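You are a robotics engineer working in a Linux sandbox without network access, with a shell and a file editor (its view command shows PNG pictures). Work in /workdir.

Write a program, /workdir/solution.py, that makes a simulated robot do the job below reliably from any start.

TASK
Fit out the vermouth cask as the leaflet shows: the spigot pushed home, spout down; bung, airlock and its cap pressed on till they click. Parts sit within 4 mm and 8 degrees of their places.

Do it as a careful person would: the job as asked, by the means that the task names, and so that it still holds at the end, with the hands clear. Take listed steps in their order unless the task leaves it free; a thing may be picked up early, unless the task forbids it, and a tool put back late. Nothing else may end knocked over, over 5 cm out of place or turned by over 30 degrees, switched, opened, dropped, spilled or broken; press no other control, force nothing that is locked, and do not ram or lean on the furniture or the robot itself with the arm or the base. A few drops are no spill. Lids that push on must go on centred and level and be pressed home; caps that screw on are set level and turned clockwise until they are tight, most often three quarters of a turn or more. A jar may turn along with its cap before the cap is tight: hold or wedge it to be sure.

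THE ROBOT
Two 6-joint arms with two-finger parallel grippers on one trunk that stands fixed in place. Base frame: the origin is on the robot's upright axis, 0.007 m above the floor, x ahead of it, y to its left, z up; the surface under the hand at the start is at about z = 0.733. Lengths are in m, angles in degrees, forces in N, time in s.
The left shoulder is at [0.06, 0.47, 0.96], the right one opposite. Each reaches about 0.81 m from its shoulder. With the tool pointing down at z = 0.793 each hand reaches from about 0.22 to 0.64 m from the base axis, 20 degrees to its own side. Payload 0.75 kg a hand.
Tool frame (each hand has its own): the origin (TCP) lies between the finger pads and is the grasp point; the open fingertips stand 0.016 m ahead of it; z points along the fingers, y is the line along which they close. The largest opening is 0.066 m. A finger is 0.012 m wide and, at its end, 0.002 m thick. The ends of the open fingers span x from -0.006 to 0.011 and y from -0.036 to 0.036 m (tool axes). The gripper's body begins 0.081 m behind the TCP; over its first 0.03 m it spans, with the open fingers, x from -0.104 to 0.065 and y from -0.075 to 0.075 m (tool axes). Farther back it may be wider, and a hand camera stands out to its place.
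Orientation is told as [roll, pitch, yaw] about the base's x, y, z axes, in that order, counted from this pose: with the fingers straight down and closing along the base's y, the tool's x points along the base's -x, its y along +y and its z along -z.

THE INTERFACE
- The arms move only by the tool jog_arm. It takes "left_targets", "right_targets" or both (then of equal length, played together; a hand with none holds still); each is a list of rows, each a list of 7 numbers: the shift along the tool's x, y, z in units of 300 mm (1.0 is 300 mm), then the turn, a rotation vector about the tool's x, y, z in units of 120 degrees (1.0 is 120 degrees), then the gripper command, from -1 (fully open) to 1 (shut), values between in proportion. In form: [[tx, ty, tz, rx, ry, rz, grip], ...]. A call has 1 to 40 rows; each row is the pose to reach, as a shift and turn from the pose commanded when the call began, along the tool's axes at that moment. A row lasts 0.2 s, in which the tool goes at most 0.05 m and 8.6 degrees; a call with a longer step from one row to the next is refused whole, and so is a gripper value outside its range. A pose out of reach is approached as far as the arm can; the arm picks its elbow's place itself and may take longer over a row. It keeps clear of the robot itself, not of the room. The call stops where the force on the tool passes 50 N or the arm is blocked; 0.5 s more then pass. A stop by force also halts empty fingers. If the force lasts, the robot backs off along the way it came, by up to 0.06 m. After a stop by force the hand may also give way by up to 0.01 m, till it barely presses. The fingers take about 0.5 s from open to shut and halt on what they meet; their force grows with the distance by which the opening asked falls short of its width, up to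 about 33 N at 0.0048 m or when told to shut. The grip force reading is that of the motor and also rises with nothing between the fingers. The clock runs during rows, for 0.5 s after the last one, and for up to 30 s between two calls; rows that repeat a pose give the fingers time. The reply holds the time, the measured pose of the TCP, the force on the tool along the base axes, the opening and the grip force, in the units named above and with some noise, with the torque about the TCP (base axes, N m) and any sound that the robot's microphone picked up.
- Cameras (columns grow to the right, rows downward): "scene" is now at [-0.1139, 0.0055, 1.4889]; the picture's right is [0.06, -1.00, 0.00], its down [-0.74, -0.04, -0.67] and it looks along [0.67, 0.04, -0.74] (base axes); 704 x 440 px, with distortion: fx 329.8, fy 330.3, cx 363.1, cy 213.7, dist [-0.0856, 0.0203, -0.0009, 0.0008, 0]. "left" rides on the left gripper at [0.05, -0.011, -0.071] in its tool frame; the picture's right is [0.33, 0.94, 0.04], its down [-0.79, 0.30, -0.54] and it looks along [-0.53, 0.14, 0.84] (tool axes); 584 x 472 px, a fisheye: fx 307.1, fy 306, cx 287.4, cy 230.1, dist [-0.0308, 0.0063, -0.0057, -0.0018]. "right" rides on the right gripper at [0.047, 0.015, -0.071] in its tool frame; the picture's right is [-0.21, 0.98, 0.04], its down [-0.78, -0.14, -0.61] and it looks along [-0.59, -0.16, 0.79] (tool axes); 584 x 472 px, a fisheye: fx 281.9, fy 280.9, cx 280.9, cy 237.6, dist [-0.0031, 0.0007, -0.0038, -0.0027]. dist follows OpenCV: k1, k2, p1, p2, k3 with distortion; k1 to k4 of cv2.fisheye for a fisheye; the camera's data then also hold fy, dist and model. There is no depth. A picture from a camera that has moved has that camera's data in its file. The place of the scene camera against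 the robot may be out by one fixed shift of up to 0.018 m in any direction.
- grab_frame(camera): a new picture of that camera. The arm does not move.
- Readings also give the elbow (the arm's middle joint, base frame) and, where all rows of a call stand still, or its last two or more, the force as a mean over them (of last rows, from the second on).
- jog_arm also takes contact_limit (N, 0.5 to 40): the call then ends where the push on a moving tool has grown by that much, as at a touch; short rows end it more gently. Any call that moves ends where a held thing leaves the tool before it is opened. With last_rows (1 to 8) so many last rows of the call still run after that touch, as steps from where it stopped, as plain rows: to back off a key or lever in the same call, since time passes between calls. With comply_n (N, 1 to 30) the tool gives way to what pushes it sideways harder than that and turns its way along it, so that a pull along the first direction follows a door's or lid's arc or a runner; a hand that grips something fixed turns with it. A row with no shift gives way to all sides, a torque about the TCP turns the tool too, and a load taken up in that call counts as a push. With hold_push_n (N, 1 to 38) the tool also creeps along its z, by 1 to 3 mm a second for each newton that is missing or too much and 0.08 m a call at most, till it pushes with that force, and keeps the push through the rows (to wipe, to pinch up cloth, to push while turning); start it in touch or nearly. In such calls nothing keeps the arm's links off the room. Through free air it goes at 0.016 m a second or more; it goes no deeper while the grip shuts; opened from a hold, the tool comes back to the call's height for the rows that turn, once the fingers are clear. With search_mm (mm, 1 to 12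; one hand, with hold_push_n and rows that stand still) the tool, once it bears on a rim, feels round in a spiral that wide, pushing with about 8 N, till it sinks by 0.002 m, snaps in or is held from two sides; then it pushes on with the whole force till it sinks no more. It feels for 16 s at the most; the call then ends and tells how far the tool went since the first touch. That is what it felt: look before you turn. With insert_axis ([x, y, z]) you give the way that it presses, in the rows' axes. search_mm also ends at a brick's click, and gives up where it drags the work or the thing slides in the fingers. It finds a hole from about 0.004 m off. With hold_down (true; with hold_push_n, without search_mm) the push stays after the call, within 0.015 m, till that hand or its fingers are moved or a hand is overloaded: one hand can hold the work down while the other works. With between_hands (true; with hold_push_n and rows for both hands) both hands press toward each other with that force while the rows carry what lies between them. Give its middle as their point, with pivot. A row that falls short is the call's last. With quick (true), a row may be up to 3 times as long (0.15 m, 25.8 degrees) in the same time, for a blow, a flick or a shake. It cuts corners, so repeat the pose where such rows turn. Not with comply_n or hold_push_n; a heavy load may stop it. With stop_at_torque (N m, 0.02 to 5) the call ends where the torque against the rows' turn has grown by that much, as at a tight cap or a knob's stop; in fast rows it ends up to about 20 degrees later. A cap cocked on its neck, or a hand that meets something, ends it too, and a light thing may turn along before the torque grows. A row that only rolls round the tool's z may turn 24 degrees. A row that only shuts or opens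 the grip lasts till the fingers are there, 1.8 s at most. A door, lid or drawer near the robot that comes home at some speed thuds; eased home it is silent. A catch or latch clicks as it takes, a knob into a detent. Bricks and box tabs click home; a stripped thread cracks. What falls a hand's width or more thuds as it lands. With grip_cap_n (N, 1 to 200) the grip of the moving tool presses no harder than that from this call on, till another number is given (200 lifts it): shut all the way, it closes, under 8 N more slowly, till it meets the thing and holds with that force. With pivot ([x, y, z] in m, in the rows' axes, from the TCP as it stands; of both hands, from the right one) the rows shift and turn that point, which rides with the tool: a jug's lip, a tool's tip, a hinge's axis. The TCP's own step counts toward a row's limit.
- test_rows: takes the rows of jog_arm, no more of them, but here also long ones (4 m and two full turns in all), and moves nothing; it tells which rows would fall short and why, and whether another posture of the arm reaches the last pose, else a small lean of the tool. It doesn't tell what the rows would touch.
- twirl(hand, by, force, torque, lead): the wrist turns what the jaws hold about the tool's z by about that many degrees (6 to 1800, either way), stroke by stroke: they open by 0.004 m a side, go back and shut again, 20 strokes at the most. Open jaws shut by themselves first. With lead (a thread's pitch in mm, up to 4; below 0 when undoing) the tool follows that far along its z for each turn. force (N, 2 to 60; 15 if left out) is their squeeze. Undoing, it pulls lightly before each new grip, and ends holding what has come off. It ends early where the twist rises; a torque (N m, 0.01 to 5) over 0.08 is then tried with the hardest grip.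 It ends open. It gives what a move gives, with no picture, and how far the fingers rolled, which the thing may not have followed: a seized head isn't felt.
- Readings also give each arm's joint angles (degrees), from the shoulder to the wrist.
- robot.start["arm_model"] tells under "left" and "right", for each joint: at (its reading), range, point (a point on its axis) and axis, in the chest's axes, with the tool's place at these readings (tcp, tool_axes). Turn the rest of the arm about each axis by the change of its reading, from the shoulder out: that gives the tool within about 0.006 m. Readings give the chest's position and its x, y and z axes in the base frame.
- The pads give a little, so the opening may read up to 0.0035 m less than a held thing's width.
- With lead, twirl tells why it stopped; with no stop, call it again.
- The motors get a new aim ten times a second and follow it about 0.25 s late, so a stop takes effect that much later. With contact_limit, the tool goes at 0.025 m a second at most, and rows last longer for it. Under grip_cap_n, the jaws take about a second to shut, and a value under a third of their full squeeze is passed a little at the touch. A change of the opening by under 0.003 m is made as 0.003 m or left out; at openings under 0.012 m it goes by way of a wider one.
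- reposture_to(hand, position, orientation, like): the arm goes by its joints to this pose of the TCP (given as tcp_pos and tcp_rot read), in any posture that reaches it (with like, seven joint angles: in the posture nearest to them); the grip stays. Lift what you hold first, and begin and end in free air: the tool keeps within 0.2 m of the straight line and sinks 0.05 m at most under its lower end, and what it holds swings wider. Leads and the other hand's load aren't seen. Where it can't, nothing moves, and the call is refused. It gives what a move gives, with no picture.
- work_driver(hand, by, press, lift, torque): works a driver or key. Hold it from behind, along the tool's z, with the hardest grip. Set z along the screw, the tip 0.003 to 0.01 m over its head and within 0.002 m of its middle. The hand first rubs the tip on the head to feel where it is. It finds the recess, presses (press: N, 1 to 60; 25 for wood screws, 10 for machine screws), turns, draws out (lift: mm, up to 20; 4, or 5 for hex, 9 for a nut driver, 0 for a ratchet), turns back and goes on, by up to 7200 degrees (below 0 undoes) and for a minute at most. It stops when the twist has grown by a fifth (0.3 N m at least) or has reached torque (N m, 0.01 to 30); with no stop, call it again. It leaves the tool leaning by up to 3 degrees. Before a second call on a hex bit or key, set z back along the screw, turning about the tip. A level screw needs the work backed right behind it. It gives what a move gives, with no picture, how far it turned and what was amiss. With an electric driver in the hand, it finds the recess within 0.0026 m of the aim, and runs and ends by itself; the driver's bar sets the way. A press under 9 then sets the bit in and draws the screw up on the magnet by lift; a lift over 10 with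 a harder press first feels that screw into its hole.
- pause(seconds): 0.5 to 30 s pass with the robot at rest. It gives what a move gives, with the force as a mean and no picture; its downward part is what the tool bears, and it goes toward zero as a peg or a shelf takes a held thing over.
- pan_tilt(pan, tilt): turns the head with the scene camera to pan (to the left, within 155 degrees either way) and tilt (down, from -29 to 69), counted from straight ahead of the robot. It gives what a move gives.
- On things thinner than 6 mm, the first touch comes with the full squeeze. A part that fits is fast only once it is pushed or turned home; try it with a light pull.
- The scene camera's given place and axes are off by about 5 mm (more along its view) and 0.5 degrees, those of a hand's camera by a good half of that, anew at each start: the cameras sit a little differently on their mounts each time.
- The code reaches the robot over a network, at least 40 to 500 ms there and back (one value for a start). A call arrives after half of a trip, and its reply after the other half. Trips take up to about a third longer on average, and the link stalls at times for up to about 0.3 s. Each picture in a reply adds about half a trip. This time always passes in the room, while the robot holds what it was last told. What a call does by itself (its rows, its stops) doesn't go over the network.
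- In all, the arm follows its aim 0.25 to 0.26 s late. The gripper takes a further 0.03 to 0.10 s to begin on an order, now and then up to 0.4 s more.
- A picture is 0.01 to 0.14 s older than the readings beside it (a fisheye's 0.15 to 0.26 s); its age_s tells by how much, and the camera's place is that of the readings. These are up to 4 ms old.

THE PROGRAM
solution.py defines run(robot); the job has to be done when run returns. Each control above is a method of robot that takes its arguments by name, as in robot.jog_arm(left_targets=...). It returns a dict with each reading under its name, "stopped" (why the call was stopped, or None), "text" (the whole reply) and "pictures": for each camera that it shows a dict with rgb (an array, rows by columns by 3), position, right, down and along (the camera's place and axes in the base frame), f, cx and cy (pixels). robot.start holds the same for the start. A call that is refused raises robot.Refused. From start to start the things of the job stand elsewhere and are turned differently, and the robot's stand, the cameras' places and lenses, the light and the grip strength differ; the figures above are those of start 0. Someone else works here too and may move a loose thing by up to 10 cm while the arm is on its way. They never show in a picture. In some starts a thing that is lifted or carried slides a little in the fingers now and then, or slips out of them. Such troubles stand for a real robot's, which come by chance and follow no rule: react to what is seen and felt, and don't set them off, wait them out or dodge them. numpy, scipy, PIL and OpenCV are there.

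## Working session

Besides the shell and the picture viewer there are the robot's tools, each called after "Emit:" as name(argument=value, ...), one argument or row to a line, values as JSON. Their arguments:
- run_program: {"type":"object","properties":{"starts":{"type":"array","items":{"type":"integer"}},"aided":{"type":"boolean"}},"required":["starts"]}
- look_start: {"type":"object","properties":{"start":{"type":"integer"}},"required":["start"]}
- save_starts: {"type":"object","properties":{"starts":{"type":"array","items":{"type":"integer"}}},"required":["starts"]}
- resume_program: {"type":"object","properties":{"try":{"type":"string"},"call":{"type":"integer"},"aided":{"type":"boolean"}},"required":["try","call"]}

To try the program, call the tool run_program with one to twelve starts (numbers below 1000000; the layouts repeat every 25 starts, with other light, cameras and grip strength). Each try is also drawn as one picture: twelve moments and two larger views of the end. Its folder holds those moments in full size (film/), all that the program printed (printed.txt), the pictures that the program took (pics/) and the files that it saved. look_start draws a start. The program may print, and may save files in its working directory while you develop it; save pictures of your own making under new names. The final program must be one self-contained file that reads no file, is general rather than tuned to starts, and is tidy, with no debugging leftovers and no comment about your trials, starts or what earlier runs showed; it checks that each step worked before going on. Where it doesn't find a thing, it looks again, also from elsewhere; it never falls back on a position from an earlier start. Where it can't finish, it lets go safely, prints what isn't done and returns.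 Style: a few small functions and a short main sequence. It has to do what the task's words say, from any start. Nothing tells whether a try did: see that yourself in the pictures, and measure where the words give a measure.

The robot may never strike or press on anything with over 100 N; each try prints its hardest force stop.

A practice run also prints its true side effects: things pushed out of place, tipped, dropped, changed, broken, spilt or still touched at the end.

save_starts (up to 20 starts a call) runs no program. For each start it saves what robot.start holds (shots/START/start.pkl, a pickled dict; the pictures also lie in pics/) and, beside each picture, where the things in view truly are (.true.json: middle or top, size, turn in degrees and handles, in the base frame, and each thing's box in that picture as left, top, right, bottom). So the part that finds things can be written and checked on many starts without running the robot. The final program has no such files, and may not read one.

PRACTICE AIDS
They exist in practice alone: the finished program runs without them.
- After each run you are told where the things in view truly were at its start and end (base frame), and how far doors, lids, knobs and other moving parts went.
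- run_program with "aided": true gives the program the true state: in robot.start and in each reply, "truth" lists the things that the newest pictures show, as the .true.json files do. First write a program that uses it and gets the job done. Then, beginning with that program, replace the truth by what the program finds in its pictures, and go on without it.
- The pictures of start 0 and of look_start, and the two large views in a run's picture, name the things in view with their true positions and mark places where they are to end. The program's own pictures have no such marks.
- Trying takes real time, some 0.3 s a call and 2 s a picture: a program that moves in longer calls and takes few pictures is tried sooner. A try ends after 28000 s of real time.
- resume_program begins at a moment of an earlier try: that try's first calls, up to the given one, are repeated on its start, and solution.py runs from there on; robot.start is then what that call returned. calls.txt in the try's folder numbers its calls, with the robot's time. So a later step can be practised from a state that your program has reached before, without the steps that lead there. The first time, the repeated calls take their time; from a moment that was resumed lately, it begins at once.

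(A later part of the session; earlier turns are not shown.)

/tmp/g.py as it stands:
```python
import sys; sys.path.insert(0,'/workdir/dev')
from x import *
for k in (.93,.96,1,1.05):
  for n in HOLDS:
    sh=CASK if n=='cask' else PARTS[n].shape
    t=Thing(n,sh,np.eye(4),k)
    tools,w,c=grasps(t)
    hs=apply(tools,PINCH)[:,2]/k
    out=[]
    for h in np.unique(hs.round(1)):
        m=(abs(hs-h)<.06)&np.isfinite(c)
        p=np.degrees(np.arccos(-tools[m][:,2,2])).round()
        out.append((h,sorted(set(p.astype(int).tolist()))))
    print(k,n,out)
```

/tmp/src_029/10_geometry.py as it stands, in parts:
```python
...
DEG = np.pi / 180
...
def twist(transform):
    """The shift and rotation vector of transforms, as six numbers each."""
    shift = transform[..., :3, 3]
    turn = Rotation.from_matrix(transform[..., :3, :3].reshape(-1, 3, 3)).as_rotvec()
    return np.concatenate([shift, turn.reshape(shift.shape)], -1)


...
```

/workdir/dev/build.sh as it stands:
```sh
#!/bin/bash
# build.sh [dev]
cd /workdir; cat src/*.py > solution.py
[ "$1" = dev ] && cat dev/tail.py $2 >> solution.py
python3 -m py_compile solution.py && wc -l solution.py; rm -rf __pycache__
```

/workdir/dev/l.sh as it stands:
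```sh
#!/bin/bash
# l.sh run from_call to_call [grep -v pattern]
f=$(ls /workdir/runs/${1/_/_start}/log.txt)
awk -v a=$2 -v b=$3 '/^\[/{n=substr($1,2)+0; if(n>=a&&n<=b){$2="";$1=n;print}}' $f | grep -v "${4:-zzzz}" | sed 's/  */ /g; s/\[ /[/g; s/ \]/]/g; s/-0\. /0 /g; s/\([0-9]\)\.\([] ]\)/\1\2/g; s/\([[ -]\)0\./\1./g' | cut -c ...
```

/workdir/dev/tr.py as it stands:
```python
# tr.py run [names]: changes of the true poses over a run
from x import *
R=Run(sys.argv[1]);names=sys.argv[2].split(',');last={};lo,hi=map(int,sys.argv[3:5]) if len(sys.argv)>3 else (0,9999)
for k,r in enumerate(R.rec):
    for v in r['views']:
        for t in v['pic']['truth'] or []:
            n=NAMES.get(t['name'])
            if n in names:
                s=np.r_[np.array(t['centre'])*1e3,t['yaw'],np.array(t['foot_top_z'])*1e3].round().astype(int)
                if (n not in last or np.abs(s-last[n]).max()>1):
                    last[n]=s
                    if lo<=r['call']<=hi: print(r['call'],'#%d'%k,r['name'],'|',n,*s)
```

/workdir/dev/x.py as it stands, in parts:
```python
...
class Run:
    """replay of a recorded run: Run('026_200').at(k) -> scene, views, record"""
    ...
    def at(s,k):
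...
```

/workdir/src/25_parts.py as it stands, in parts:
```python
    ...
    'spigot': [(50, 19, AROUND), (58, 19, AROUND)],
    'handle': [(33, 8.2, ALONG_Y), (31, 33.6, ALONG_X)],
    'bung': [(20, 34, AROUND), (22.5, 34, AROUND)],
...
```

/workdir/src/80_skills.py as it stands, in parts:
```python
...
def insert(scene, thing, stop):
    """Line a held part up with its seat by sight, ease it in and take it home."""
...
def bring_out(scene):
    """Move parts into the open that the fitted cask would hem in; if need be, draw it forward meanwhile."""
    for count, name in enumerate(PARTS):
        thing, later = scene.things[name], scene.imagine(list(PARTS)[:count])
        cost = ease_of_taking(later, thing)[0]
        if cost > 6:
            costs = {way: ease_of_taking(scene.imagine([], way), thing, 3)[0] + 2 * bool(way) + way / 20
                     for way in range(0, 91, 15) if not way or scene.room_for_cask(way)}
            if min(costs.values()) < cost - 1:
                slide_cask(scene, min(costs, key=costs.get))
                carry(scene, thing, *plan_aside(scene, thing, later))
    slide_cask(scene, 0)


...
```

```bash
cd /workdir; sed -i "s/'handle': \[(33, 8.2, ALONG_Y), (31, 33.6, ALONG_X)\]/'handle': [(33, 8.2, ALONG_X), (31, 33.6, ALONG_Y)]/" src/25_parts.py; python3 /tmp/g.py 2>/dev/null| grep handle; dev/build.sh dev; time python3 dev/mock.py | sort -n | cut -c1-170
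```

```text
0.93 handle [(np.float64(31.0), [0, 10, 20, 30, 40, 50, 60, 70, 80, 90, 100, 110, 120, 130]), (np.float64(33.0), [0, 10, 20, 30, 40, 50, 60, 70, 80])]
0.96 handle [(np.float64(31.0), [0, 10, 20, 30, 40, 50, 60, 70, 80, 90, 100, 110, 120, 130]), (np.float64(33.0), [0, 10, 20, 30, 40, 50, 60, 70, 80])]
1 handle [(np.float64(31.0), [0, 10, 20, 30, 40, 50, 60, 70, 80, 90, 100, 110, 120, 130]), (np.float64(33.0), [0, 10, 20, 30, 40, 50, 60, 70, 80])]
1.05 handle [(np.float64(31.0), [0, 10, 20, 30, 40, 50, 60, 70, 80, 90, 100, 110, 120, 130]), (np.float64(33.0), [0, 10, 20, 30, 40, 50, 60, 70, 80])]
1518 solution.py
 0 | cup L1/20 >1 | spi L2/19 >1 L6/61 R2/25 | han L1/10 >1 | bun R1/40 >2 | air R2/31 >2 | flo R2/30 >5 | cap R1/40 >2 10s
 1 | cup R1/10 >2 | spi L2/12 >3 | han L1/0 >1 | bun R1/30 >2 | air R1/8 >3 | flo R2/30 >5 | cap L1/30 >2 10s
 2 | cup R1/10 >2 | spi L1/19 >1 L4/41 | han R1/20 >1 | bun L1/10 >1 | air R1/21 >2 | flo R2/50 >5 | cap L1/20 >1 10s
 3 | cup L1/20 >1 | spi L3/17 >3 | han L1/0 >1 | bun R1/0 _1 L1/20 >2 | air R3/24 >6e48 | flo L2/10 >4 | cap L2/40 >2 11s
 4 | cup R1/10 _1 L1/10 >2 | spi L2/9 >2 L4/25 | han R1/30 >1 L2/10 | bun R1/40 >3e55 | air R1/13 >3 | flo L2/10 >4 | cap L1/20 >1 11s
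 5 | cup L1/10 >2 | spi L1/9 >2 L4/48 | han R1/20 >1 | bun R1/40 >3 | air R2/31 >2 | flo L2/10 >4 | cap L2/40 >2 13s
 6 | cup L1/10 >1 | spi L2/9 >2 L3/25 | han R1/20 >1 | bun R1/40 >4e49 | air R2/28 >2 | flo R2/50 >4 | cap L1/20 >2 9s
 7 | cup L1/10 >1 | spi L1/9 >2 L3/25 | han R2/20 >2 | bun R1/40 >3e53 | air R2/22 >2 | flo R2/40 >4 | cap L2/30 >1 10s
 8 | cup L1/10 >1 | spi L1/9 >2 L2/20 | han L2/20 >2 | bun R1/0 _1 L1/10 >1 | air R3/41 _2 L2/31 >2 | flo L2/20 >3 | cap R1/0 _1 L1/20 >1 23s
 9 | cup L1/10 >1 | spi L1/8 >2 | han R2/40 >3 | bun L1/20 >2 | air L1/9 >3 | flo L2/20 >4 | cap R2/30 _1 L1/20 >2 14s
10 | cup L1/10 >1 | spi L2/19 >2 L3/33 | han R1/40 >2 | bun L1/30 >2 | air R1/7 >4 | flo L2/30 >4 | cap R1/30 _1 L1/40 >2 13s
11 | cup L1/20 >1 | spi L3/17 >2 L3/41 | han R1/20 >1 | bun R2/50 >5e46 | air L6/18 _2 _6 FAIL no clear way for the left arm 21s
12 | cup L1/10 >1 | spi L2/19 >2 L1/18 | han R0/0 >1 | bun R1/40 >2 | air R3/30 >2 | flo R2/40 >4 | cap R1/40 >3 11s
13 | cas L1/0 | flo L2/30 _1 | cas L1/0 | cup L1/10 >1 | spi L2/9 >2 L2/20 | han R3/40 >3 | bun L1/20 >1 | air R1/7 >5e51 | flo L2/10 >3 | cap L1/20 >2 17s
14 | cup L1/10 >1 | spi L1/19 >2 L2/31 | han R1/0 _1 L3/30 >2 | bun R1/20 >2 | air R4/25 >3 | flo R2/40 >5 | cap R1/30 >2 10s
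15 | cup L1/10 >1 | spi L2/9 >2 L2/33 | han L2/40 >1 | bun R1/0 _1 L1/0 >1 | air L1/13 >3 | flo R2/40 _1 L2/10 >4 | cap L2/30 >2 15s
17 | cup L1/10 >1 | spi L1/9 >2 R4/10 L1/25 | han R1/10 >1 | bun R1/40 >3e51 | air L2/8 >3 | flo R2/50 >4 | cap R2/50 >3e54 11s
18 | cup L1/10 >1 | spi L2/17 >2 L2/36 | han R0/0 >1 | bun R1/30 >2 | air R2/31 >2 | flo R2/30 >4 | cap R1/40 >2 10s
19 | cup L1/10 >2 | spi L4/31 _2 L1/1 >3 L2/18 | han R1/0 >1 | bun R1/30 >2 | air R1/12 >3 | flo R2/30 >4 | cap R1/40 >2 15s
20 | cup R1/10 >2 | spi L2/15 >3 | han R1/10 >1 | bun R1/40 >2 | air R1/12 >3 | flo R2/40 >4 | cap L1/30 >2 10s
21 | cap L3/30 _1 | cup L1/10 >2 | spi L1/1 >3 L2/10 | han R2/30 >2 | bun L1/10 >1 | air R1/12 >3 | flo R3/60 >5 | cap L1/10 >1 19s
22 | cup R1/30 >2 | spi L2/19 >2 | han R2/30 >2 | bun R4/60 >6e47 | air R1/7 >4 | flo L2/30 >4 | cap L1/40 >2 9s
23 | cup R1/20 >1 | spi L2/19 >1 L6/61 | han R1/20 >1 | bun R2/50 >3 | air R4/33 >4 | flo R2/50 >5 | cap L1/40 >2 10s
24 | cup L1/10 >2 | spi L4/29 >3 L3/48 | han R1/20 >2 | bun R4/30 >4e47 | air R2/31 >2 | flo R2/40 >5 | cap R1/40 >3 10s
real	2m35.544s
user	5m0.920s
sys	0m1.623s
```

```bash
cd /workdir; sed -i "s/cost = ease_of_taking(later, thing)\[0\]/cost = ease_of_taking(later, thing, 1)[0]/" src/80_skills.py; dev/build.sh dev; time python3 dev/mock.py 11 13 21 19 24 23 | sort -n | cut -c1-170
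```

```text
1518 solution.py
11 | cas L0/0 | air L2/13 _1 | cas L0/0 | cup L1/20 >1 | spi L3/17 >2 L3/41 | han R1/20 >1 | bun R2/50 >5e46 | air L2/21 >2 | flo L2/20 >4 | cap R3/60 >5e51 27s
13 | cas L1/0 | flo L2/30 _1 | cas L1/0 | cup L1/10 >1 | spi L2/9 >2 L2/20 | han R3/40 >3 | bun L1/20 >1 | air R1/7 >5e51 | flo L2/10 >3 | cap L1/20 >2 18s
19 | cup L1/10 >2 | spi L4/31 _2 L1/1 >3 L2/18 | han R1/0 >1 | bun R1/30 >2 | air R1/12 >3 | flo R2/30 >4 | cap R1/40 >2 19s
21 | cap L3/30 _1 | cup L1/10 >2 | spi L1/1 >3 L2/10 | han R2/30 >2 | bun L1/10 >1 | air R1/12 >3 | flo R3/60 >5 | cap L1/10 >1 20s
23 | cas L1/20 | air R4/32 _2 | cas L1/20 | cup R1/20 >1 | spi L2/19 >1 L6/61 | han R1/20 >1 | bun R2/50 >3 | air R2/21 >2 | flo R2/50 >5 | cap L1/40 >2 22s
24 | spi L4/26 _3 | cup L1/10 >2 | spi L2/19 >2 L2/36 | han R1/20 >2 | bun R4/30 >4e47 | air R2/31 >2 | flo R2/40 >5 | cap R1/40 >3 16s
real	1m7.919s
user	1m59.040s
sys	0m0.495s
```

Emit:
run_program(
  starts=[313,321,323,311],
  aided=true,
)

```text
start 313: the program ran to its end; ended at 1602 s after 706 calls; force stops 0; side effects: none; picture: runs/036_start313/film.png
truly, at the start (base frame, m): vermouth cask middle [0.426, 0.184, 0.838], turned -95.0 degrees; wooden spigot middle [0.501, 0.353, 0.75], turned 84.0 degrees; spigot handle middle [0.559, -0.174, 0.757], turned 12.0 degrees; copper drip cup middle [0.25, 0.43, 0.75], turned -131.0 degrees; airlock float middle [0.614, 0.116, 0.763], turned -139.0 degrees; bored bung middle [0.441, 0.012, 0.75], turned -49.0 degrees; airlock body middle [0.452, -0.067, 0.756], turned 125.0 degrees; airlock cap middle [0.33, 0.02, 0.75], turned 37.0 degrees
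truly, at the end (base frame, m): vermouth cask middle [0.394, 0.106, 0.855], turned -72.0 degrees; wooden spigot middle [0.501, 0.353, 0.75], turned 84.0 degrees; spigot handle middle [0.559, -0.174, 0.757], turned 12.0 degrees; copper drip cup middle [0.25, 0.43, 0.75], turned -131.0 degrees; airlock float middle [0.347, 0.339, 0.763], turned 165.0 degrees; bored bung middle [0.441, 0.012, 0.75], turned -49.0 degrees; airlock body middle [0.452, -0.067, 0.756], turned 125.0 degrees; airlock cap middle [0.329, 0.012, 0.75], turned 38.0 degrees; tap rest middle [0.444, 0.432, 0.758], turned -85.0 degrees
Looking again, because the left hand missed the float
Looking again, because the cask is not where it was
Looking again, because the cask is not where it was
Looking again, because the cask is not where it was
Looking again, because the cask is not where it was
Looking again, because the cask is not where it was
Looking again, because the cask is not where it was
Looking again, because the left arm fell short
Not fitted: cup, spigot, handle, bung, airlock, float, cap
casL floL ! casL ! casL ! casL ! casL ! casL ! casL ! casL floL _ casL ! | fitted 0 | real 1419 cpu 250

start 321: the program ran to its end; ended at 1764 s after 870 calls; force stops 0; side effects: none; picture: runs/036_start321/film.png
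truly, at the start (base frame, m): vermouth cask middle [0.347, 0.179, 0.841], turned -88.0 degrees; wooden spigot middle [0.371, 0.502, 0.755], turned 2.0 degrees; spigot handle middle [0.573, -0.202, 0.762], turned -164.0 degrees; copper drip cup middle [0.458, 0.318, 0.755], turned 137.0 degrees; airlock float middle [0.376, -0.187, 0.768], turned 104.0 degrees; bored bung middle [0.33, 0.044, 0.755], turned -56.0 degrees; airlock body middle [0.255, -0.14, 0.761], turned -38.0 degrees; airlock cap middle [0.594, 0.071, 0.755], turned -128.0 degrees; tap rest middle [0.365, 0.353, 0.763], turned -79.0 degrees; fittings block middle [0.481, -0.045, 0.782], turned -110.0 degrees; leaflet middle [0.628, 0.376, 0.885], turned -81.0 degrees
truly, at the end (base frame, m): vermouth cask middle [0.347, 0.179, 0.841], turned -88.0 degrees; wooden spigot middle [0.277, 0.177, 0.813], turned -88.0 degrees; spigot handle middle [0.241, 0.176, 0.836], turned -88.0 degrees; copper drip cup middle [0.241, 0.176, 0.767], turned -110.0 degrees; airlock float middle [0.377, -0.19, 0.768], turned 88.0 degrees; bored bung middle [0.393, 0.18, 0.942], turned -164.0 degrees; airlock body middle [0.393, 0.18, 0.972], turned -120.0 degrees; airlock cap middle [0.435, 0.459, 0.755], turned 173.0 degrees; tap rest middle [0.365, 0.353, 0.763], turned -79.0 degrees; leaflet middle [0.628, 0.376, 0.885], turned -81.0 degrees
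Looking again, because the cask is not where it was
Looking again, because the cask is not where it was
Looking again, because the cask is not where it was
Looking again, because the cask is not where it was
Looking again, because the cask is not where it was
Looking again, because the cask is not where it was
Looking again, because the cask is not where it was
Looking again, because the cask is not where it was
Not fitted: float, cap
capL _ cupL > spiL > spiL hanR > bunL > airR > floR > ! _ floR > ! _ floR > ! _ floR > ! _ floR > ! _ floR > ! _ floR > ! _ floR > ! _ | fitted 5 | real 1630 cpu 209

start 323: the program ran to its end; ended at 1542 s after 726 calls; force stops 0; side effects: none; picture: runs/036_start323/film.png
truly, at the start (base frame, m): vermouth cask middle [0.462, 0.053, 0.838], turned -91.0 degrees; wooden spigot middle [0.572, 0.171, 0.756], turned 177.0 degrees; spigot handle middle [0.448, -0.117, 0.763], turned 94.0 degrees; copper drip cup middle [0.503, -0.073, 0.757], turned -63.0 degrees; airlock float middle [0.374, -0.32, 0.768], turned 31.0 degrees; bored bung middle [0.389, -0.173, 0.756], turned -1.0 degrees; airlock body middle [0.637, -0.082, 0.762], turned 133.0 degrees; airlock cap middle [0.33, 0.171, 0.756], turned 48.0 degrees; fittings block middle [0.526, -0.218, 0.754], turned -84.0 degrees
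truly, at the end (base frame, m): vermouth cask middle [0.453, 0.058, 0.838], turned -90.0 degrees; wooden spigot middle [0.387, 0.058, 0.811], turned -90.0 degrees; spigot handle middle [0.352, 0.058, 0.833], turned 90.0 degrees; copper drip cup middle [0.353, 0.058, 0.768], turned -97.0 degrees; airlock float middle [0.374, -0.32, 0.768], turned 31.0 degrees; bored bung middle [0.391, -0.171, 0.756], turned 3.0 degrees; airlock body middle [0.752, -0.11, 0.762], turned -121.0 degrees; airlock cap middle [0.33, 0.171, 0.756], turned 48.0 degrees; tap rest middle [0.523, 0.294, 0.763], turned -81.0 degrees
Looking again, because the airlock is not where it should be
Looking again, because the right hand missed the bung
Looking again, because the right hand missed the bung
Looking again, because the right hand missed the bung
Looking again, because the right hand missed the bung
Looking again, because the right hand missed the bung
Looking again, because the right hand missed the bung
Looking again, because the right hand missed the bung
Not fitted: bung, airlock, float, cap
spiL _ casL airR ! cupR > spiL > spiL hanR > bunR ! bunR ! bunR ! bunR ! bunR ! bunR ! bunR ! | fitted 3 | real 1419 cpu 237

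start 311: the program ran to its end; ended at 1715 s after 733 calls; force stops 0; side effects: none; picture: runs/036_start311/film.png
truly, at the start (base frame, m): vermouth cask middle [0.394, 0.13, 0.833], turned -70.0 degrees; wooden spigot middle [0.407, 0.278, 0.75], turned -142.0 degrees; spigot handle middle [0.474, -0.044, 0.757], turned 176.0 degrees; copper drip cup middle [0.237, 0.408, 0.75], turned 155.0 degrees; airlock float middle [0.363, -0.057, 0.762], turned 43.0 degrees; bored bung middle [0.61, -0.171, 0.75], turned 125.0 degrees; airlock cap middle [0.406, -0.211, 0.75], turned -89.0 degrees; tap rest middle [0.311, 0.349, 0.757], turned -99.0 degrees; leaflet middle [0.524, 0.431, 0.873], turned -58.0 degrees; fittings block middle [0.586, -0.045, 0.748], turned -71.0 degrees
truly, at the end (base frame, m): vermouth cask middle [0.388, 0.126, 0.833], turned -70.0 degrees; wooden spigot middle [0.324, 0.103, 0.806], turned -70.0 degrees; spigot handle middle [0.29, 0.091, 0.828], turned 111.0 degrees; copper drip cup middle [0.292, 0.091, 0.762], turned -4.0 degrees; airlock float middle [0.363, -0.057, 0.762], turned 43.0 degrees; bored bung middle [0.614, -0.171, 0.75], turned 127.0 degrees; airlock body middle [0.308, 0.468, 0.756], turned -157.0 degrees; airlock cap middle [0.406, -0.211, 0.75], turned -89.0 degrees; tap rest middle [0.311, 0.349, 0.757], turned -99.0 degrees; leaflet middle [0.524, 0.431, 0.873], turned -58.0 degrees
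Looking again, because the right hand missed the bung
Looking again, because the airlock was not found
Looking again, because the airlock was not found
Looking again, because the right hand missed the bung
Looking again, because the right hand missed the bung
Looking again, because the right hand missed the bung
Looking again, because the right hand missed the bung
Looking again, because the right hand missed the bung
Not fitted: bung, airlock, float, cap
casL airL _ casL cupL > spiL > spiL spiL hanR > bunR ! ! ! bunR ! bunR ! bunR ! bunR ! bunR ! | fitted 3 | real 1565 cpu 245
```

```bash
cd /workdir; dev/l.sh 036_313 50 190 settle | cut -c1-200; echo; dev/l.sh 036_313 600 720 settle
```

```text
60 survey#0
60 STOCK#1 cask [431 180 839] z1.00; leaflet [665 377 863] z1.00; table [500 0 712] z1.00; block [563 -56 748] z-1.00; rest [452 428 758] z1.00; cup [257 428 749] z1.00; 
60 VISIT#2 cask left cost .5 tilt 0 h 199 w 39.7 at [479 175 737] q [-40 20 85 0 76 -124]
67 watch#3 cask table [.83, .83] [.2 .4 0 0 0 .1]
70 width 39.3
81 cask [.81] [-1.2 -.5 .1 -.2 .5 -.4]
81 VISIT#4 float left cost 2.2 tilt 30 h 25 w 26.0 at [620 110 737] q [-27 60 46 -22 52 -133]
85 watch#5 float table [.63, .6] [-.2 -.5 .7 0 0 .2]
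94 SETBACK the left hand missed the float ['assemble', 'bring_out', 'carry', 'take'] [16.9, 66.0]
156 survey#6
156 cask [.81] [0 0 -.1 0 0 0]
156 STOCK#7 cask [382 113 839] z1.00; float [636 101 763] z1.00; missing []
156 VISIT#8 cask left cost .6 tilt 10 h 199 w 39.7 at [428 100 737] q [-35 19 87 -9 70 -116]
163 watch#9 cask table [.85, .85] [0 .3 -.2 0 0 .1]
169 width 39.3
180 SETBACK the cask is not where it was ['assemble', 'bring_out', 'slide_cask', 'watch_cask'] [56.4, 66.0]
180 cask [.16] [0 0 0 0 0 -0]

643 survey#30
643 cask [.81] [0 0 -.1 0 0 -0]
643 STOCK#31 cask [359 155 839] z1.00; missing []
643 VISIT#32 cask left cost .4 tilt 0 h 199 w 39.7 at [406 148 737] q [-39 23 80 0 77 56]
650 watch#33 cask table [.8, .8] [-.8 .7 .1 0 0 0]
653 width 39.3
663 cask [.79] [-2.3 -7.6 -3.8 1.3 -.7 -2.9]
663 VISIT#34 float left cost 2.1 tilt 30 h 25 w 26.0 at [636 101 736] q [-29 63 41 -17 50 -146]
669 watch#35 float table [.6, .6] [0 -.7 1.2 -.6 0 -.3]
675 width 24.4
676 SET_DOWN#36 float left cost .8 tilt 30 h 25 w 26.0 at [355 335 737] q [-6 17 131 -48 42 -53]
680 watch#37 float hand [.59, .57] [.7 .6 .2 -.5 .9 -0]
686 watch#38 float table [.64, .6] [-.4 -.5 .2 -.2 -.1 .3]
686 VISIT#39 cask left cost .5 tilt 0 h 199 w 39.7 at [401 156 737] q [-35 33 63 0 84 -119]
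691 watch#40 cask table [.85, .85] [.9 .7 0 0 0 -.4]
696 width 39.3
700 TEXT reposture_to ['stopped (left hand): the held thing left the tool; the commanded pose is now the measured one']
700 SETBACK the left arm fell short ['bring_out', 'slide_cask', 'line', 'follow'] [8.1, 66.0]
706 END casL floL ! casL ! casL ! casL ! casL ! casL ! casL ! casL floL _ casL ! fitted 0
```

View /workdir/runs/036_start313/film.png

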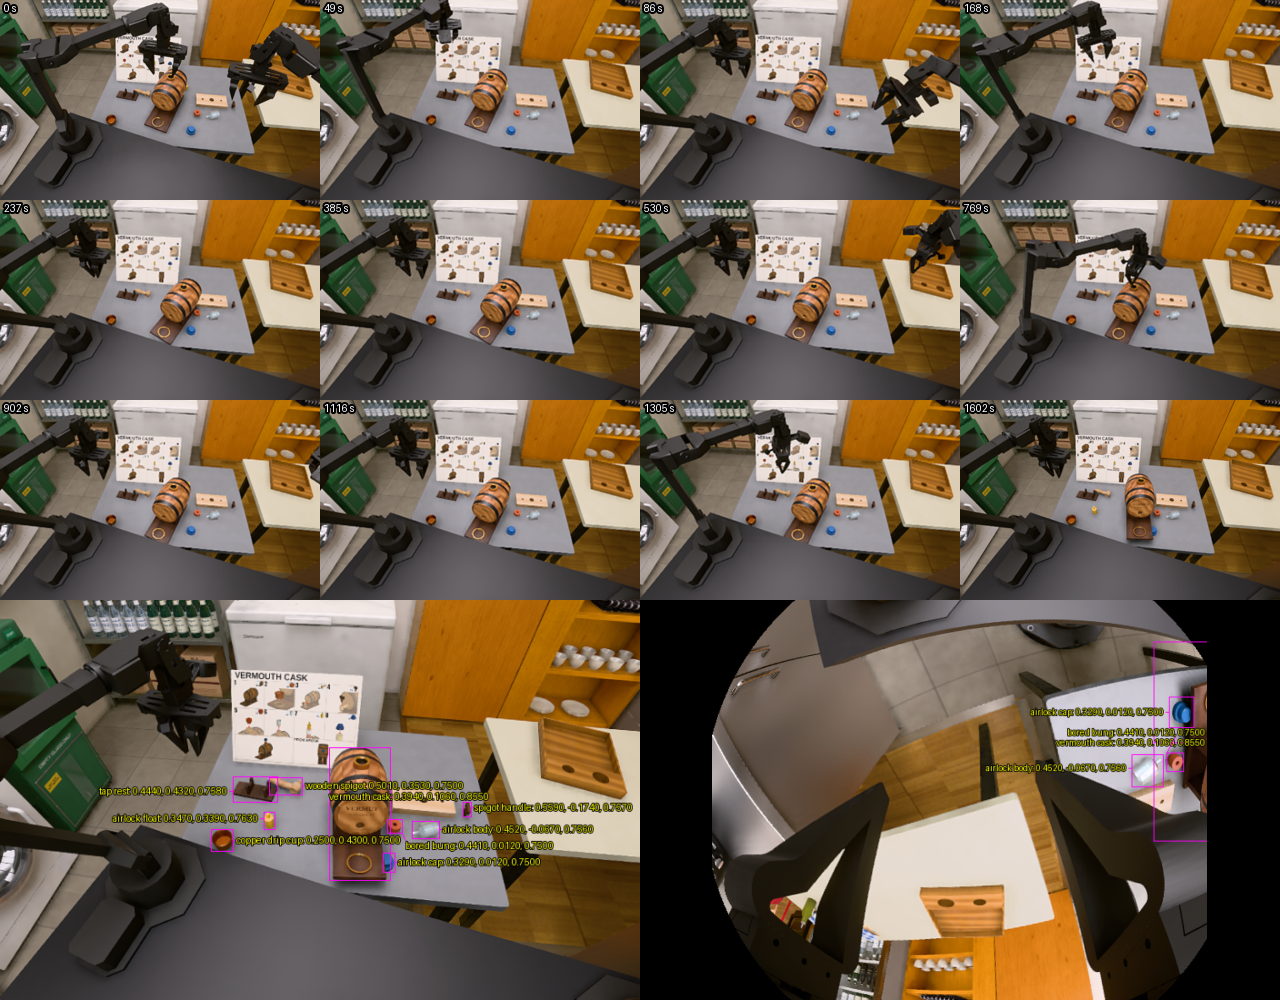

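```bash
cd /workdir; dev/l.sh 036_313 67 100 | grep settle; cat dev/q2.py; python3 dev/q2.py 036_313 82 100; python3 dev/tr.py 036_313 cask,float 2>&1 | head -20
```

```text
69 settle 1 [.6 -1.2 .5 0 -.1 0] F [3.1 -1.9 5.9]
77 settle 4 [-5.1 -5 .2 .5 -.2 -.9] F [23.7 -12.7 -.9]
90 settle 4 [-5.4 -12.7 -4.2 .8 .2 -1.4] F [4.2 4.4 4.2]
from x import *
def plays(run):
    out=[]
    with open('/workdir/runs/%s/plays.pkl'%run.replace('_','_start'),'rb') as f:
        while f.peek(1): out.append(pickle.load(f))
    return out
if __name__=='__main__':
  for p in plays(sys.argv[1]):
    if int(sys.argv[2])<=p['call']<=int(sys.argv[3]):
        print(p['call'],p['side'][0],p['by'][-3:],len(p['aims']),'q',((p['q']+p['off'])/DEG).round(),'err',(p['q']+p['off']-p['goal'])/DEG,'aim-q',(p['aims'][-1]-p['q'])/DEG,p['heading'][1:3],p['F'].round())
82 l ['carry', 'visit', 'set_grip'] 1 q [ -39.   19.   78.    0.   84. -124.] err [ 0.  -0.3  0.  -0.   0.  -0. ] aim-q [-0.2 -2.1 -0.8 -0.1  0.2  0.2] [-1. -1.] [ 3. -2. -6.]
84 l ['travel', 'move', 'follow'] 19 q [ -26.   54.   55.  -24.   48. -130.] err [ 0.3 -0.2 -0.6  0.   0.  -0.7] aim-q [-0.5 -2.2  0.6 -0.3 -0.3  0.8] [-0.5  1. ] [24. -8.  0.]
86 l ['take', 'line', 'follow'] 2 q [ -25.   58.   52.  -24.   47. -130.] err [ 1.2 -0.4 -0.1 -0.1 -0.4 -0.2] aim-q [-1.3  0.  -0.7  0.2  0.1  0.1] [ 1. -1.] [-15.  13.   8.]
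87 l ['settle', 'line', 'follow'] 4 q [ -26.   63.   45.  -23.   49. -132.] err [ 1.1 -0.4 -1.   0.2  0.4 -0.3] aim-q [-1.3  0.   0.3 -0.1 -0.3  0.2] [ 1. -1.] [-18.  16.   9.]
88 l ['settle', 'line', 'follow'] 2 q [ -26.   63.   45.  -23.   48. -132.] err [ 1.2 -0.1 -0.7  0.1 -0.1 -0.3] aim-q [-1.3 -0.3  0.7 -0.3 -0.2  0.4] [1. 1.] [14.  1.  6.]
89 l ['settle', 'line', 'follow'] 2 q [ -26.   63.   46.  -23.   48. -132.] err [ 1.2 -0.1  0.   0.2 -0.7 -0.5] aim-q [-1.3 -0.2  0.  -0.5  0.5  0.6] [1. 1.] [17. -0.  5.]
90 l ['settle', 'line', 'follow'] 2 q [ -26.   63.   46.  -23.   48. -132.] err [ 1.2 -0.  -0.   0.  -0.2 -0.4] aim-q [-1.4 -0.3  0.  -0.3  0.3  0.6] [1.  0.8] [4. 4. 4.]
91 l ['carry', 'take', 'set_grip'] 1 q [ -26.   63.   46.  -23.   48. -132.] err [ 1.2 -0.  -0.1  0.1 -0.2 -0.5] aim-q [-1.4 -0.3  0.  -0.3  0.3  0.6] [1.  0.8] [-3.  8.  4.]
92 l ['take', 'let_go', 'set_grip'] 1 q [ -26.   63.   46.  -23.   48. -132.] err [ 1.2 -0.  -0.1  0.1 -0.1 -0.6] aim-q [-1.4 -0.3  0.1 -0.3  0.2  0.7] [1.  0.8] [-5.  9.  4.]
93 l ['take', 'let_go', 'set_grip'] 1 q [ -26.   63.   46.  -24.   48. -131.] err [ 1.3 -0.1  0.2 -0.4 -0.2 -0.2] aim-q [-1.4 -0.3 -0.2  0.2  0.3  0.3] [1.  0.8] [11.  1.  4.]
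94 l ['let_go', 'line', 'follow'] 7 q [ -25.   54.   56.  -25.   47. -129.] err [-0.  -0.3  0.2  0.2 -0.3 -0.1] aim-q [ 0.2 -2.8 -0.2 -0.4  0.2  0.2] [-1.  1.] [ 24. -12.  -7.]
97 l ['hover', 'move', 'follow'] 35 q [-15. -29. 115.   0.  93. -14.] err [ 0.1 -0.1  0.1  0.1 -0.2  0.2] aim-q [ 0.1 -0.9 -0.1  0.1 -0.1 -0.1] [-1.  1.] [ 9. -4.  7.]
99 l ['hover', 'move', 'follow'] 8 q [-34. -18. 110. -10.  96. -11.] err [ 0.  -0.2  0.2 -0.  -0.   0.1] aim-q [-0.2  0.3 -0.9 -0.2  0.2  0.1] [ 1. -1.] [-7.  6. -6.]
100 l ['take_stock', 'survey', 'set_grip'] 1 q [-34. -18. 110. -10.  96. -11.] err [-0.   0.1 -0.  -0.2  0.2  0.3] aim-q [-0.1 -0.  -0.7 -0.1 -0.  -0.1] [ 1. -1.] [-8.  5. -8.]
60 #0 None | cask 426 184 838 -95 736 940
60 #0 None | float 614 116 763 -139 736 789
85 #5 float | cask 379 117 838 -105 736 940
156 #6 None | cask 376 117 838 -106 736 940
156 #6 None | float 630 107 763 -156 736 789
242 #10 None | cask 366 154 838 -97 736 940
320 #14 None | cask 364 153 838 -97 736 940
401 #18 None | cask 362 154 838 -97 736 940
564 #26 None | cask 356 156 838 -97 736 940
643 #30 None | cask 353 158 838 -98 736 940
669 #35 float | cask 349 168 838 -100 736 940
680 #37 float | float 347 337 800 166 773 826
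686 #38 float | float 347 339 763 165 736 789
```

```bash
cd /workdir; grep -n "bung" runs/036_start323/log.txt | grep -v STOCK | head -3 | cut -c1-150;  grep -n "bung" runs/036_start311/log.txt | grep -v STOCK| head -3 | cut -c1-150
```

```text
86:[289 613s] VISIT#44 bung right cost 2.2 tilt 50 h 22 w 32.5 at [ 391. -174.  744.] q [ 62.  38. 100. -57.  65. -47.]
87:[294 622s]   watch#45 bung table [0.77, 0.78] [-0.1  1.5  0.6 -0.   0.1 -0.1]
89:[301 633s] SETBACK the right hand missed the bung ['assemble', 'fit_parts', 'carry', 'take'] [33.8, 41.8]
90:[235 528s] VISIT#44 bung right cost 2.2 tilt 50 h 22 w 33.4 at [ 604. -175.  736.] q [19. 47. 83. 77. 31. 76.]
91:[242 550s]   watch#45 bung table [0.72, 0.74] [-2.1 -0.3  1.1  0.   0.   0.2]
93:[250 564s] SETBACK the right hand missed the bung ['assemble', 'fit_parts', 'carry', 'take'] [35.3, 40.5]
```

```bash
cd /workdir; dev/l.sh 036_323 289 302; dev/l.sh 036_311 235 251; grep -h -A3 "VISIT.* bung" runs/02[6-9]*/log.txt | grep -E "VISIT|width" | cut -c1-80 | sed 's/\[[0-9 s]*\]//; s/ at .*//' | paste - - | head -20; cat dev/x.py | head -80
```

```text
289 cask [.69] [.2 .1 .5 0 .1 -.1]
289 watch#42 spigot seat [.73, .73] [-.5 -.2 .2 -.1 -.3 -1.6] misfit [-.6 -.2 .1 0 -.2 -.2]
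289 watch#43 handle seat [.67, .65] [1.1 -1.1 -1.3 -1.6 .2 -.3] misfit [.3 -.3 0 .2 .1 -.1]
289 VISIT#44 bung right cost 2.2 tilt 50 h 22 w 32.5 at [391 -174 744] q [62 38 100 -57 65 -47]
294 watch#45 bung table [.77, .78] [-.1 1.5 .6 0 .1 -.1]
297 settle 2 [-.5 .7 .2 -.1 0 -0] F [-7.5 -14 6.3]
301 SETBACK the right hand missed the bung ['assemble', 'fit_parts', 'carry', 'take'] [33.8, 41.8]
235 cask [.7] [.4 -.2 0 0 0 -0]
235 watch#42 spigot seat [.71, .68] [.2 -.5 1.2 -1.4 1.6 .9] misfit [-.5 .1 -.1 .2 -.1 1.3]
235 watch#43 handle seat [.6, .58] [-1.5 .2 .5 -1 1.6 1.2] misfit [0 -.7 0 .1 -.1 2.6]
235 VISIT#44 bung right cost 2.2 tilt 50 h 22 w 33.4 at [604 -175 736] q [19 47 83 77 31 76]
242 watch#45 bung table [.72, .74] [-2.1 -.3 1.1 0 0 .2]
246 settle 3 [-.6 -.4 .6 -.1 0 -0] F [-2.8 -1.2 2.9]
250 SETBACK the right hand missed the bung ['assemble', 'fit_parts', 'carry', 'take'] [35.3, 40.5]
 VISIT#95 bung right cost 2.2 tilt 50 h 22 w 33.4	   width 28.0
 VISIT#70 bung left cost 0.8 tilt 10 h 23 w 34.3	   width 30.0
 VISIT#31 bung right cost 2.3 tilt 50 h 21 w 32.5	   width 29.3
# dev helpers on top of src/*.py
import os;os.environ["OPENBLAS_NUM_THREADS"]="1"
import glob,pickle,sys,os,time
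for _f in sorted(glob.glob('/workdir/src/*.py')): exec(compile(open(_f).read(),_f,'exec'))
np.set_printoptions(precision=1,suppress=True,linewidth=200)
LAY=pickle.load(open('/workdir/dev/layouts.pkl','rb'))
def lay_k(n):
    T=LAY[n%25]['truth'];return sum(T['vermouth cask']['size'])*1e3/(278+144+196)
def lay_cask(t,k):
    return pose([t['centre'][0]*1e3,t['centre'][1]*1e3,t['foot_top_z'][0]*1e3],(t['yaw']+90)*DEG*Z)@pose(46*k*X)
def lay_arms(robot,n):
    A=[Arm(robot,s) for s in('left','right')];L=LAY[n%25]
    for a,x in zip(A,(L['x'][:12],L['x'][36:48])):
        a.errors=np.array([np.zeros(6),x[:6],np.r_[x[6:9]*1e3,x[9:]]])
    return A
def extra(r): return [l for l in r['text'].split('\n') if not l.startswith(('left','right','chest','head','t:'))]

from plot import grid,panel
def old_views(d,calibrated=True):
    V=pickle.load(open('/workdir/'+d+'/V.pkl','rb'));A={};out=[]
    for v in V:
        s=v['side']
        if s not in A:
            a=A[s]=Arm.__new__(Arm);a.side=s;a.sign=1 if s=='left' else -1;a.shoulder=np.array([60,470*a.sign,960.]);x=(v['x'][:12] if s=='left' else v['x'][36:48])*calibrated
            a.errors=np.array([np.zeros(6),x[:6],np.r_[x[6:9]*1e3,x[9:]]]);a.stated_mount=v['M'].copy();a.stated_mount[:3,3]*=1e3;a.held=None;a.grip=66
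        a=A[s];a.reading=v['q'];a.width=v['w']*1e3;w=View(a,v['pic']);w.tag=v['tag'];w.truth={t['name']:t for t in v['truth'] or []};w.other=v.get('other');out.append(w)
    return out
def crop(view,c,half,n=300,things=(),screens=(),gamma=.75,dots=True):
    z=unit(c-view.eye);x=unit(np.cross(z,Z+1e-3*X));y=np.cross(z,x);g=np.linspace(-half,half,n)
    im=cv2.remap(view.picture['rgb'],view.project(c+g[None,:,None]*x+g[:,None,None]*y).astype(np.float32),None,cv2.INTER_CUBIC)[...,::-1]
    im=(255*(im/255.)**gamma).astype(np.uint8).copy()
    for t in things:
        P,_=t.outline(view.eye)
        if t.name!='finger': P=P[view.sees(P,[s for s in screens if s.name!=t.name])]
        r=P-view.eye;r=r[r@z>0];r=r/(r@z)[:,None]*norm(c-view.eye)
        for u,v in (np.c_[r@x,r@y]+half)/(2*half)*(n-1):
            if 0<=u<n-1 and 0<=v<n-1: im[int(v):int(v)+2,int(u):int(u)+2]=(0,255,0)
    return im
NAMES={'vermouth cask':'cask','wooden spigot':'spigot','spigot handle':'handle','copper drip cup':'cup','airlock float':'float','bored bung':'bung','airlock body':'airlock','airlock cap':'cap','fittings block':'block','tap rest':'rest','leaflet':'leaflet'}
def shape_of(n): return globals()[n.upper()]
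def lay_world(n):
    E,k,P=pickle.load(open('/workdir/dev/truths.pkl','rb'))[n%25];T={m:Thing(m,shape_of(m),p,k) for m,p in P.items() if m!='leaflet'}
    a,b,c=np.array(LAY[n%25]['truth']['leaflet']['size'])*1e3
    T['leaflet']=Thing('leaflet',Shape(np.r_[box((-a/2,a/2),(-b/2,b/2),(0,8)),box((-a/2,a/2),(b/2-45,b/2),[c])]),P['leaflet'])
    T['table']=Thing('table',Shape(box((0,1e3),(-1e3,1e3),(-50,0))),pose(T['cask'].pose[2,3]*Z));T['platform']=PLATFORM
    return E,T
def lay_views(n):
    V=old_views(LAY[n]['dir']);E,T=lay_world(n);V[0].arm.errors,V[8].arm.errors=E
    for v in V:v.locate()
    return V,T
def cal_err(V,E,z=745):
    """per arm: rms/max shift (mm) of table points between the present calibration and E, after a common rigid fit"""
    P=np.stack(np.meshgrid(np.arange(200,660,50.),np.arange(-400,500,50.),[z]),-1).reshape(-1,3);A=[];B=[];S=[]
    for v in V:
        C=v.camera_for(E[v.arm.side=='right']);p=P[v.sees(P)&(norm(P-v.eye,axis=1)<550)];r=apply(inv(C),p)@v.camera[:3,:3].T;d=v.eye+r-p;u=unit(r);M=np.eye(3)-u[:,:,None]*u[:,None]
        A.append(M@np.concatenate([np.tile(np.eye(3),(len(p),1,1)),skew(p)],2));B.append(M@d[...,None]);S+=[v.arm.side]*len(p)
    A=np.concatenate(A).reshape(-1,6);B=np.concatenate(B).ravel();e=norm((B-A@np.linalg.lstsq(A,B)[0]).reshape(-1,3),axis=1);S=np.array(S)
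    return np.array([[np.sqrt((e[S==s]**2).mean()),e[S==s].max()] for s in('left','right')]).ravel()
def lay_scene(n):
    st=pickle.load(open('/workdir/dev/stage2.pkl','rb'));s3=pickle.load(open('/workdir/dev/stage3.pkl','rb'));V=old_views(LAY[n]['dir'],False)[:16];S=Scene.__new__(Scene);S.arms=[V[0].arm,V[8].arm]
    V[0].arm.errors,V[8].arm.errors=s3[n][0]
    for v in V:v.locate();v.arm.load=None
    S.things={k:Thing(k,shape_of(k),*p) for k,p in s3[n][1].items()};S.table_top=s3[n][2];S.fitted=set();S.snapped=set();S.corrected=[];S.cask_place=S.things['cask'].pose;return S,V
class Run:
    """replay of a recorded run: Run('026_200').at(k) -> scene, views, record"""
    def __init__(s,name):
        s.d=glob.glob('/workdir/runs/'+name.replace('_start','_').replace('_','_start'))[0];s.rec=[];s.name=s.d.split('/')[-1].replace('start','')
        with open(s.d+'/rec.pkl','rb') as f:
            while f.peek(1): s.rec.append(pickle.load(f))
        s.pics=sorted([p for p in glob.glob(s.d+'/pics/*.png') if '/000_' not in p],key=lambda p:int(p.split('/')[-1].split('_')[0]))
    def at(s,k):
        r=s.rec[k];S=Scene.__new__(Scene);S.things={n:Thing(n,shape_of(n),p.copy(),c) for n,(p,c) in r['things'].items()};S.arms=[]
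        S.fitted={S.things[n] for n in r['fitted']};S.snapped={S.things[n] for n in r['snapped']};S.corrected=[];S.cask_place=r.get('cask_place');S.table_top=r['top'];V=[]
        for d in r['arms']:
            a=Arm.__new__(Arm);vars(a).update({k:v.copy() if isinstance(v,np.ndarray) else v for k,v in d.items()});a.load=S.things.get(a.load);S.arms.append(a)
        for v in r['views']:
            a=S.arms[v['side']=='right'];keep=a.reading,a.width;a.reading,a.width=v['reading'],v['width']
            V.append(View(a,dict(v['pic'],rgb=cv2.imread(s.pics[v['pic']['no']-1])[...,::-1].copy())));a.reading,a.width=keep
            V[-1].truth={NAMES.get(t['name']):t for t in v['pic']['truth'] or []}
        return S,V,r
```

```bash
cd /workdir/dev; cat > /tmp/g.py <<'E'
import sys; sys.path.insert(0,'/workdir/dev')
from x import *
from q2 import plays
R=Run('036_313')
for k in (2,3,4,5):
    S,V,r=R.at(k);c=S.things['cask'];print(k,r['kind'],r['call'],c.middle,twist(c.pose)[3:]/DEG, V and V[0].truth.get('cask',{}).get('centre'))
print(len(R.pics));ims=[cv2.imread(p) for p in R.pics[16:19]]
cv2.imwrite('/workdir/dev/v.jpg',np.hstack(ims))
E
python3 /tmp/g.py; python3 q2.py 036_313 66 82
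```

```text
2 visit 60 [431.3 180.2 839. ] [-0.   0.  -5.6] []
3 watch 67 [431.3 180.2 839. ] [-0.   0.  -5.6] [0.426, 0.184, 0.838]
4 visit 81 [362.8 191.9 838.9] [-0.   0.  -5.1] []
5 watch 85 [362.8 191.9 838.9] [-0.   0.  -5.1] [0.379, 0.117, 0.838]
149
66 l ['travel', 'move', 'follow'] 30 q [ -35.   33.   55.    0.   92. -119.] err [ 0.   0.1  0.2  0.1 -0.1  0.1] aim-q [-0.2 -0.3 -1.   0.1  0.3 -0.3] [ 1. -1.] [-19.  14.  -7.]
68 l ['take', 'line', 'follow'] 2 q [ -35.   33.   58.    0.   89. -119.] err [-0.  -0.1 -0.6  0.1  0.4  0.1] aim-q [-0.1 -1.1  0.6  0.  -0.6 -0.3] [0.3 1. ] [ 6. -5.  6.]
69 l ['settle', 'line', 'follow'] 3 q [ -35.   34.   62.    0.   84. -119.] err [-0.   0.4 -0.6  0.1  0.3 -0. ] aim-q [-0.1 -0.7  0.7 -0.1 -0.5 -0.1] [1. 1.] [ 3. -2.  6.]
70 l ['slide_cask', 'take', 'set_grip'] 1 q [ -35.   34.   63.    0.   84. -119.] err [-0.1  0.4 -0.2 -0.1  0.2  0. ] aim-q [ 0.  -0.6  0.2  0.1 -0.4 -0.2] [1. 1.] [ 9. -7. 11.]
71 l ['slide_cask', 'line', 'follow'] 1 q [ -35.   34.   62.    0.   85. -119.] err [-0.   0.2 -0.   0.   0.  -0. ] aim-q [-0.  -0.9 -0.7 -0.   0.2 -0.1] [ 0.7 -1. ] [-14.  10.  -8.]
73 l ['slide_cask', 'line', 'follow'] 25 q [ -39.   21.   84.    0.   76. -124.] err [ 0.8  0.4 -0.1  0.5 -0.5 -0.3] aim-q [-0.9 -2.8  0.1 -0.5  0.3  0.2] [-1.  1.] [ 23. -12.  -2.]
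74 l ['settle', 'line', 'follow'] 1 q [ -39.   21.   84.    0.   75. -124.] err [ 0.7  0.1 -0.1  0.4 -0.2 -0.3] aim-q [-0.9 -2.5  0.2 -0.5  0.3  0.5] [-1.  1.] [ 23. -13.  -1.]
75 l ['settle', 'line', 'follow'] 1 q [ -39.   21.   84.    0.   75. -124.] err [ 0.7  0.1 -0.1  0.4 -0.3 -0.3] aim-q [-0.9 -2.5  0.1 -0.5  0.5  0.5] [-1.  1.] [ 24. -13.  -1.]
76 l ['settle', 'line', 'follow'] 1 q [ -39.   21.   84.    0.   75. -124.] err [ 0.7  0.1 -0.1  0.4 -0.3 -0.3] aim-q [-0.9 -2.5  0.1 -0.5  0.5  0.5] [-1.  1.] [ 24. -13.  -1.]
77 l ['settle', 'line', 'follow'] 1 q [ -39.   21.   84.    0.   75. -124.] err [ 0.7  0.1 -0.1  0.4 -0.3 -0.3] aim-q [-0.9 -2.5  0.1 -0.5  0.5  0.5] [-1.  1.] [ 24. -13.  -1.]
78 l ['slide_cask', 'let_go', 'set_grip'] 1 q [ -39.   21.   84.    0.   76. -124.] err [ 0.7  0.1 -0.1  0.4 -0.2 -0.3] aim-q [-0.8 -2.5  0.2 -0.5  0.4  0.5] [-1.  1.] [-6.  4. -3.]
79 l ['slide_cask', 'let_go', 'set_grip'] 1 q [ -39.   21.   84.    0.   76. -124.] err [ 0.7  0.1 -0.1  0.4 -0.1 -0.3] aim-q [-0.9 -2.5  0.2 -0.5  0.3  0.5] [-1.  1.] [-6.  4. -3.]
80 l ['let_go', 'line', 'follow'] 6 q [ -39.   19.   78.    0.   84. -124.] err [ 0.1 -0.2  0.  -0.   0.   0.1] aim-q [-0.2 -2.2 -0.8 -0.1  0.2  0. ] [-1. -1.] [ 0.  1. -8.]
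82 l ['carry', 'visit', 'set_grip'] 1 q [ -39.   19.   78.    0.   84. -124.] err [ 0.  -0.3  0.  -0.   0.  -0. ] aim-q [-0.2 -2.1 -0.8 -0.1  0.2  0.2] [-1. -1.] [ 3. -2. -6.]
```

View /workdir/dev/v.jpg

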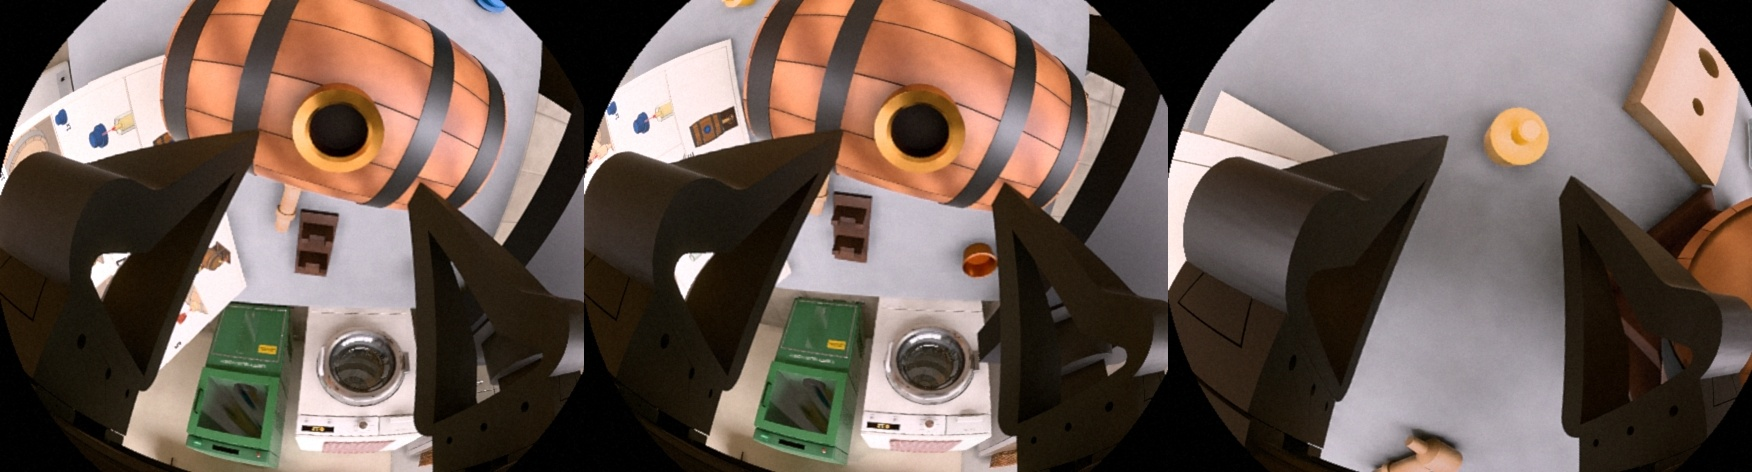

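```bash
cd /workdir/dev; grep -n -m2 -B3 -A1 "cask is not" ../runs/036_start321/log.txt | cut -c1-150; ./l.sh 036_323 85 175 settle; python3 tr.py 036_323 cask,airlock | head; cat > /tmp/g.py <<'E'
import sys; sys.path.insert(0,'/workdir/dev')
from x import *
R=Run('036_321')
k=[i for i,r in enumerate(R.rec) if r['kind']=='insert' and r['name']=='float'][0]
n=R.rec[k-1]['views'][0]['pic']['no']
R2=Run('036_323');k=[i for i,r in enumerate(R2.rec) if r['kind']=='watch' and r['name']=='airlock'][0]
cv2.imwrite('/workdir/dev/v.jpg',np.hstack([cv2.imread(R.pics[n]),R2.at(k)[1][0].picture['rgb'][...,::-1]]))
E
python3 /tmp/g.py
```

```text
113-[255 495s]   settle 1 [ 0.2  0.9  0.5 -0.  -0.1  0.2] F [-8.9 -5.   7.8]
114-[256 497s]   width 7.8
115-[257 498s] INSERT#52 float right cost 4.6 tilt 60 h 49 w 9.1 at [390. 179. 964.] q [63. 45. 37. -2. 38.  2.]
116:[261 508s] SETBACK the cask is not where it was ['carry', 'insert', 'inspect', 'watch_cask'] [50.3, 7.8]
117-[261 508s]   cask [0.33] [ 0.  0.  0.  0. -0. -0.]
--
127-[342 670s]   settle 1 [-0.1  1.1  0.5 -0.1  0.1  0. ] F [-8.7 -5.   7.6]
128-[343 672s]   width 7.8
129-[344 673s] INSERT#60 float right cost 4.6 tilt 60 h 49 w 9.1 at [388. 178. 964.] q [63. 44. 38. -2. 38.  2.]
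130:[348 682s] SETBACK the cask is not where it was ['carry', 'insert', 'inspect', 'watch_cask'] [65.9, 7.8]
131-[348 682s]   cask [0.0] [0. 0. 0. 0. 0. 0.]
85 watch#6 spigot table [.66, .63] [-.3 0 -.4 .1 .2 -.1]
85 VISIT#7 cask left cost .7 tilt 20 h 183 w 36.5 at [507 52 745] q [-39 43 49 -16 76 -126]
91 watch#8 cask table [.86, .85] [-.1 .3 -.5 0 0 0]
97 width 36.1
107 cask [.86] [-1.7 -.8 .4 -.2 .2 -.3]
107 VISIT#9 airlock right cost 4.6 tilt 31 h 51 w 36.3 at [661 -104 762] q [37 64 35 -11 51 91]
115 SETBACK the airlock is not where it should be ['bring_out', 'carry', 'visit', 'watch'] [54.0, 52.1]
115 watch#10 airlock table [.01, .01] [0 0 0 0 0 -0]
174 survey#11
174 cask [.8] [0 -.1 0 0 0 -0]
174 STOCK#12 airlock [753 -108 762] z0.00; missing []
174 VISIT#13 cup right cost 1.2 tilt 20 h 17 w 48.8 at [503 -73 744] q [38 46 69 12 46 150]
60 #0 None | cask 462 53 838 -91 744 931
60 #0 None | airlock 637 -82 762 133 744 780
115 #10 airlock | cask 453 58 838 -90 744 931
115 #10 airlock | airlock 752 -110 762 -121 738 786
```

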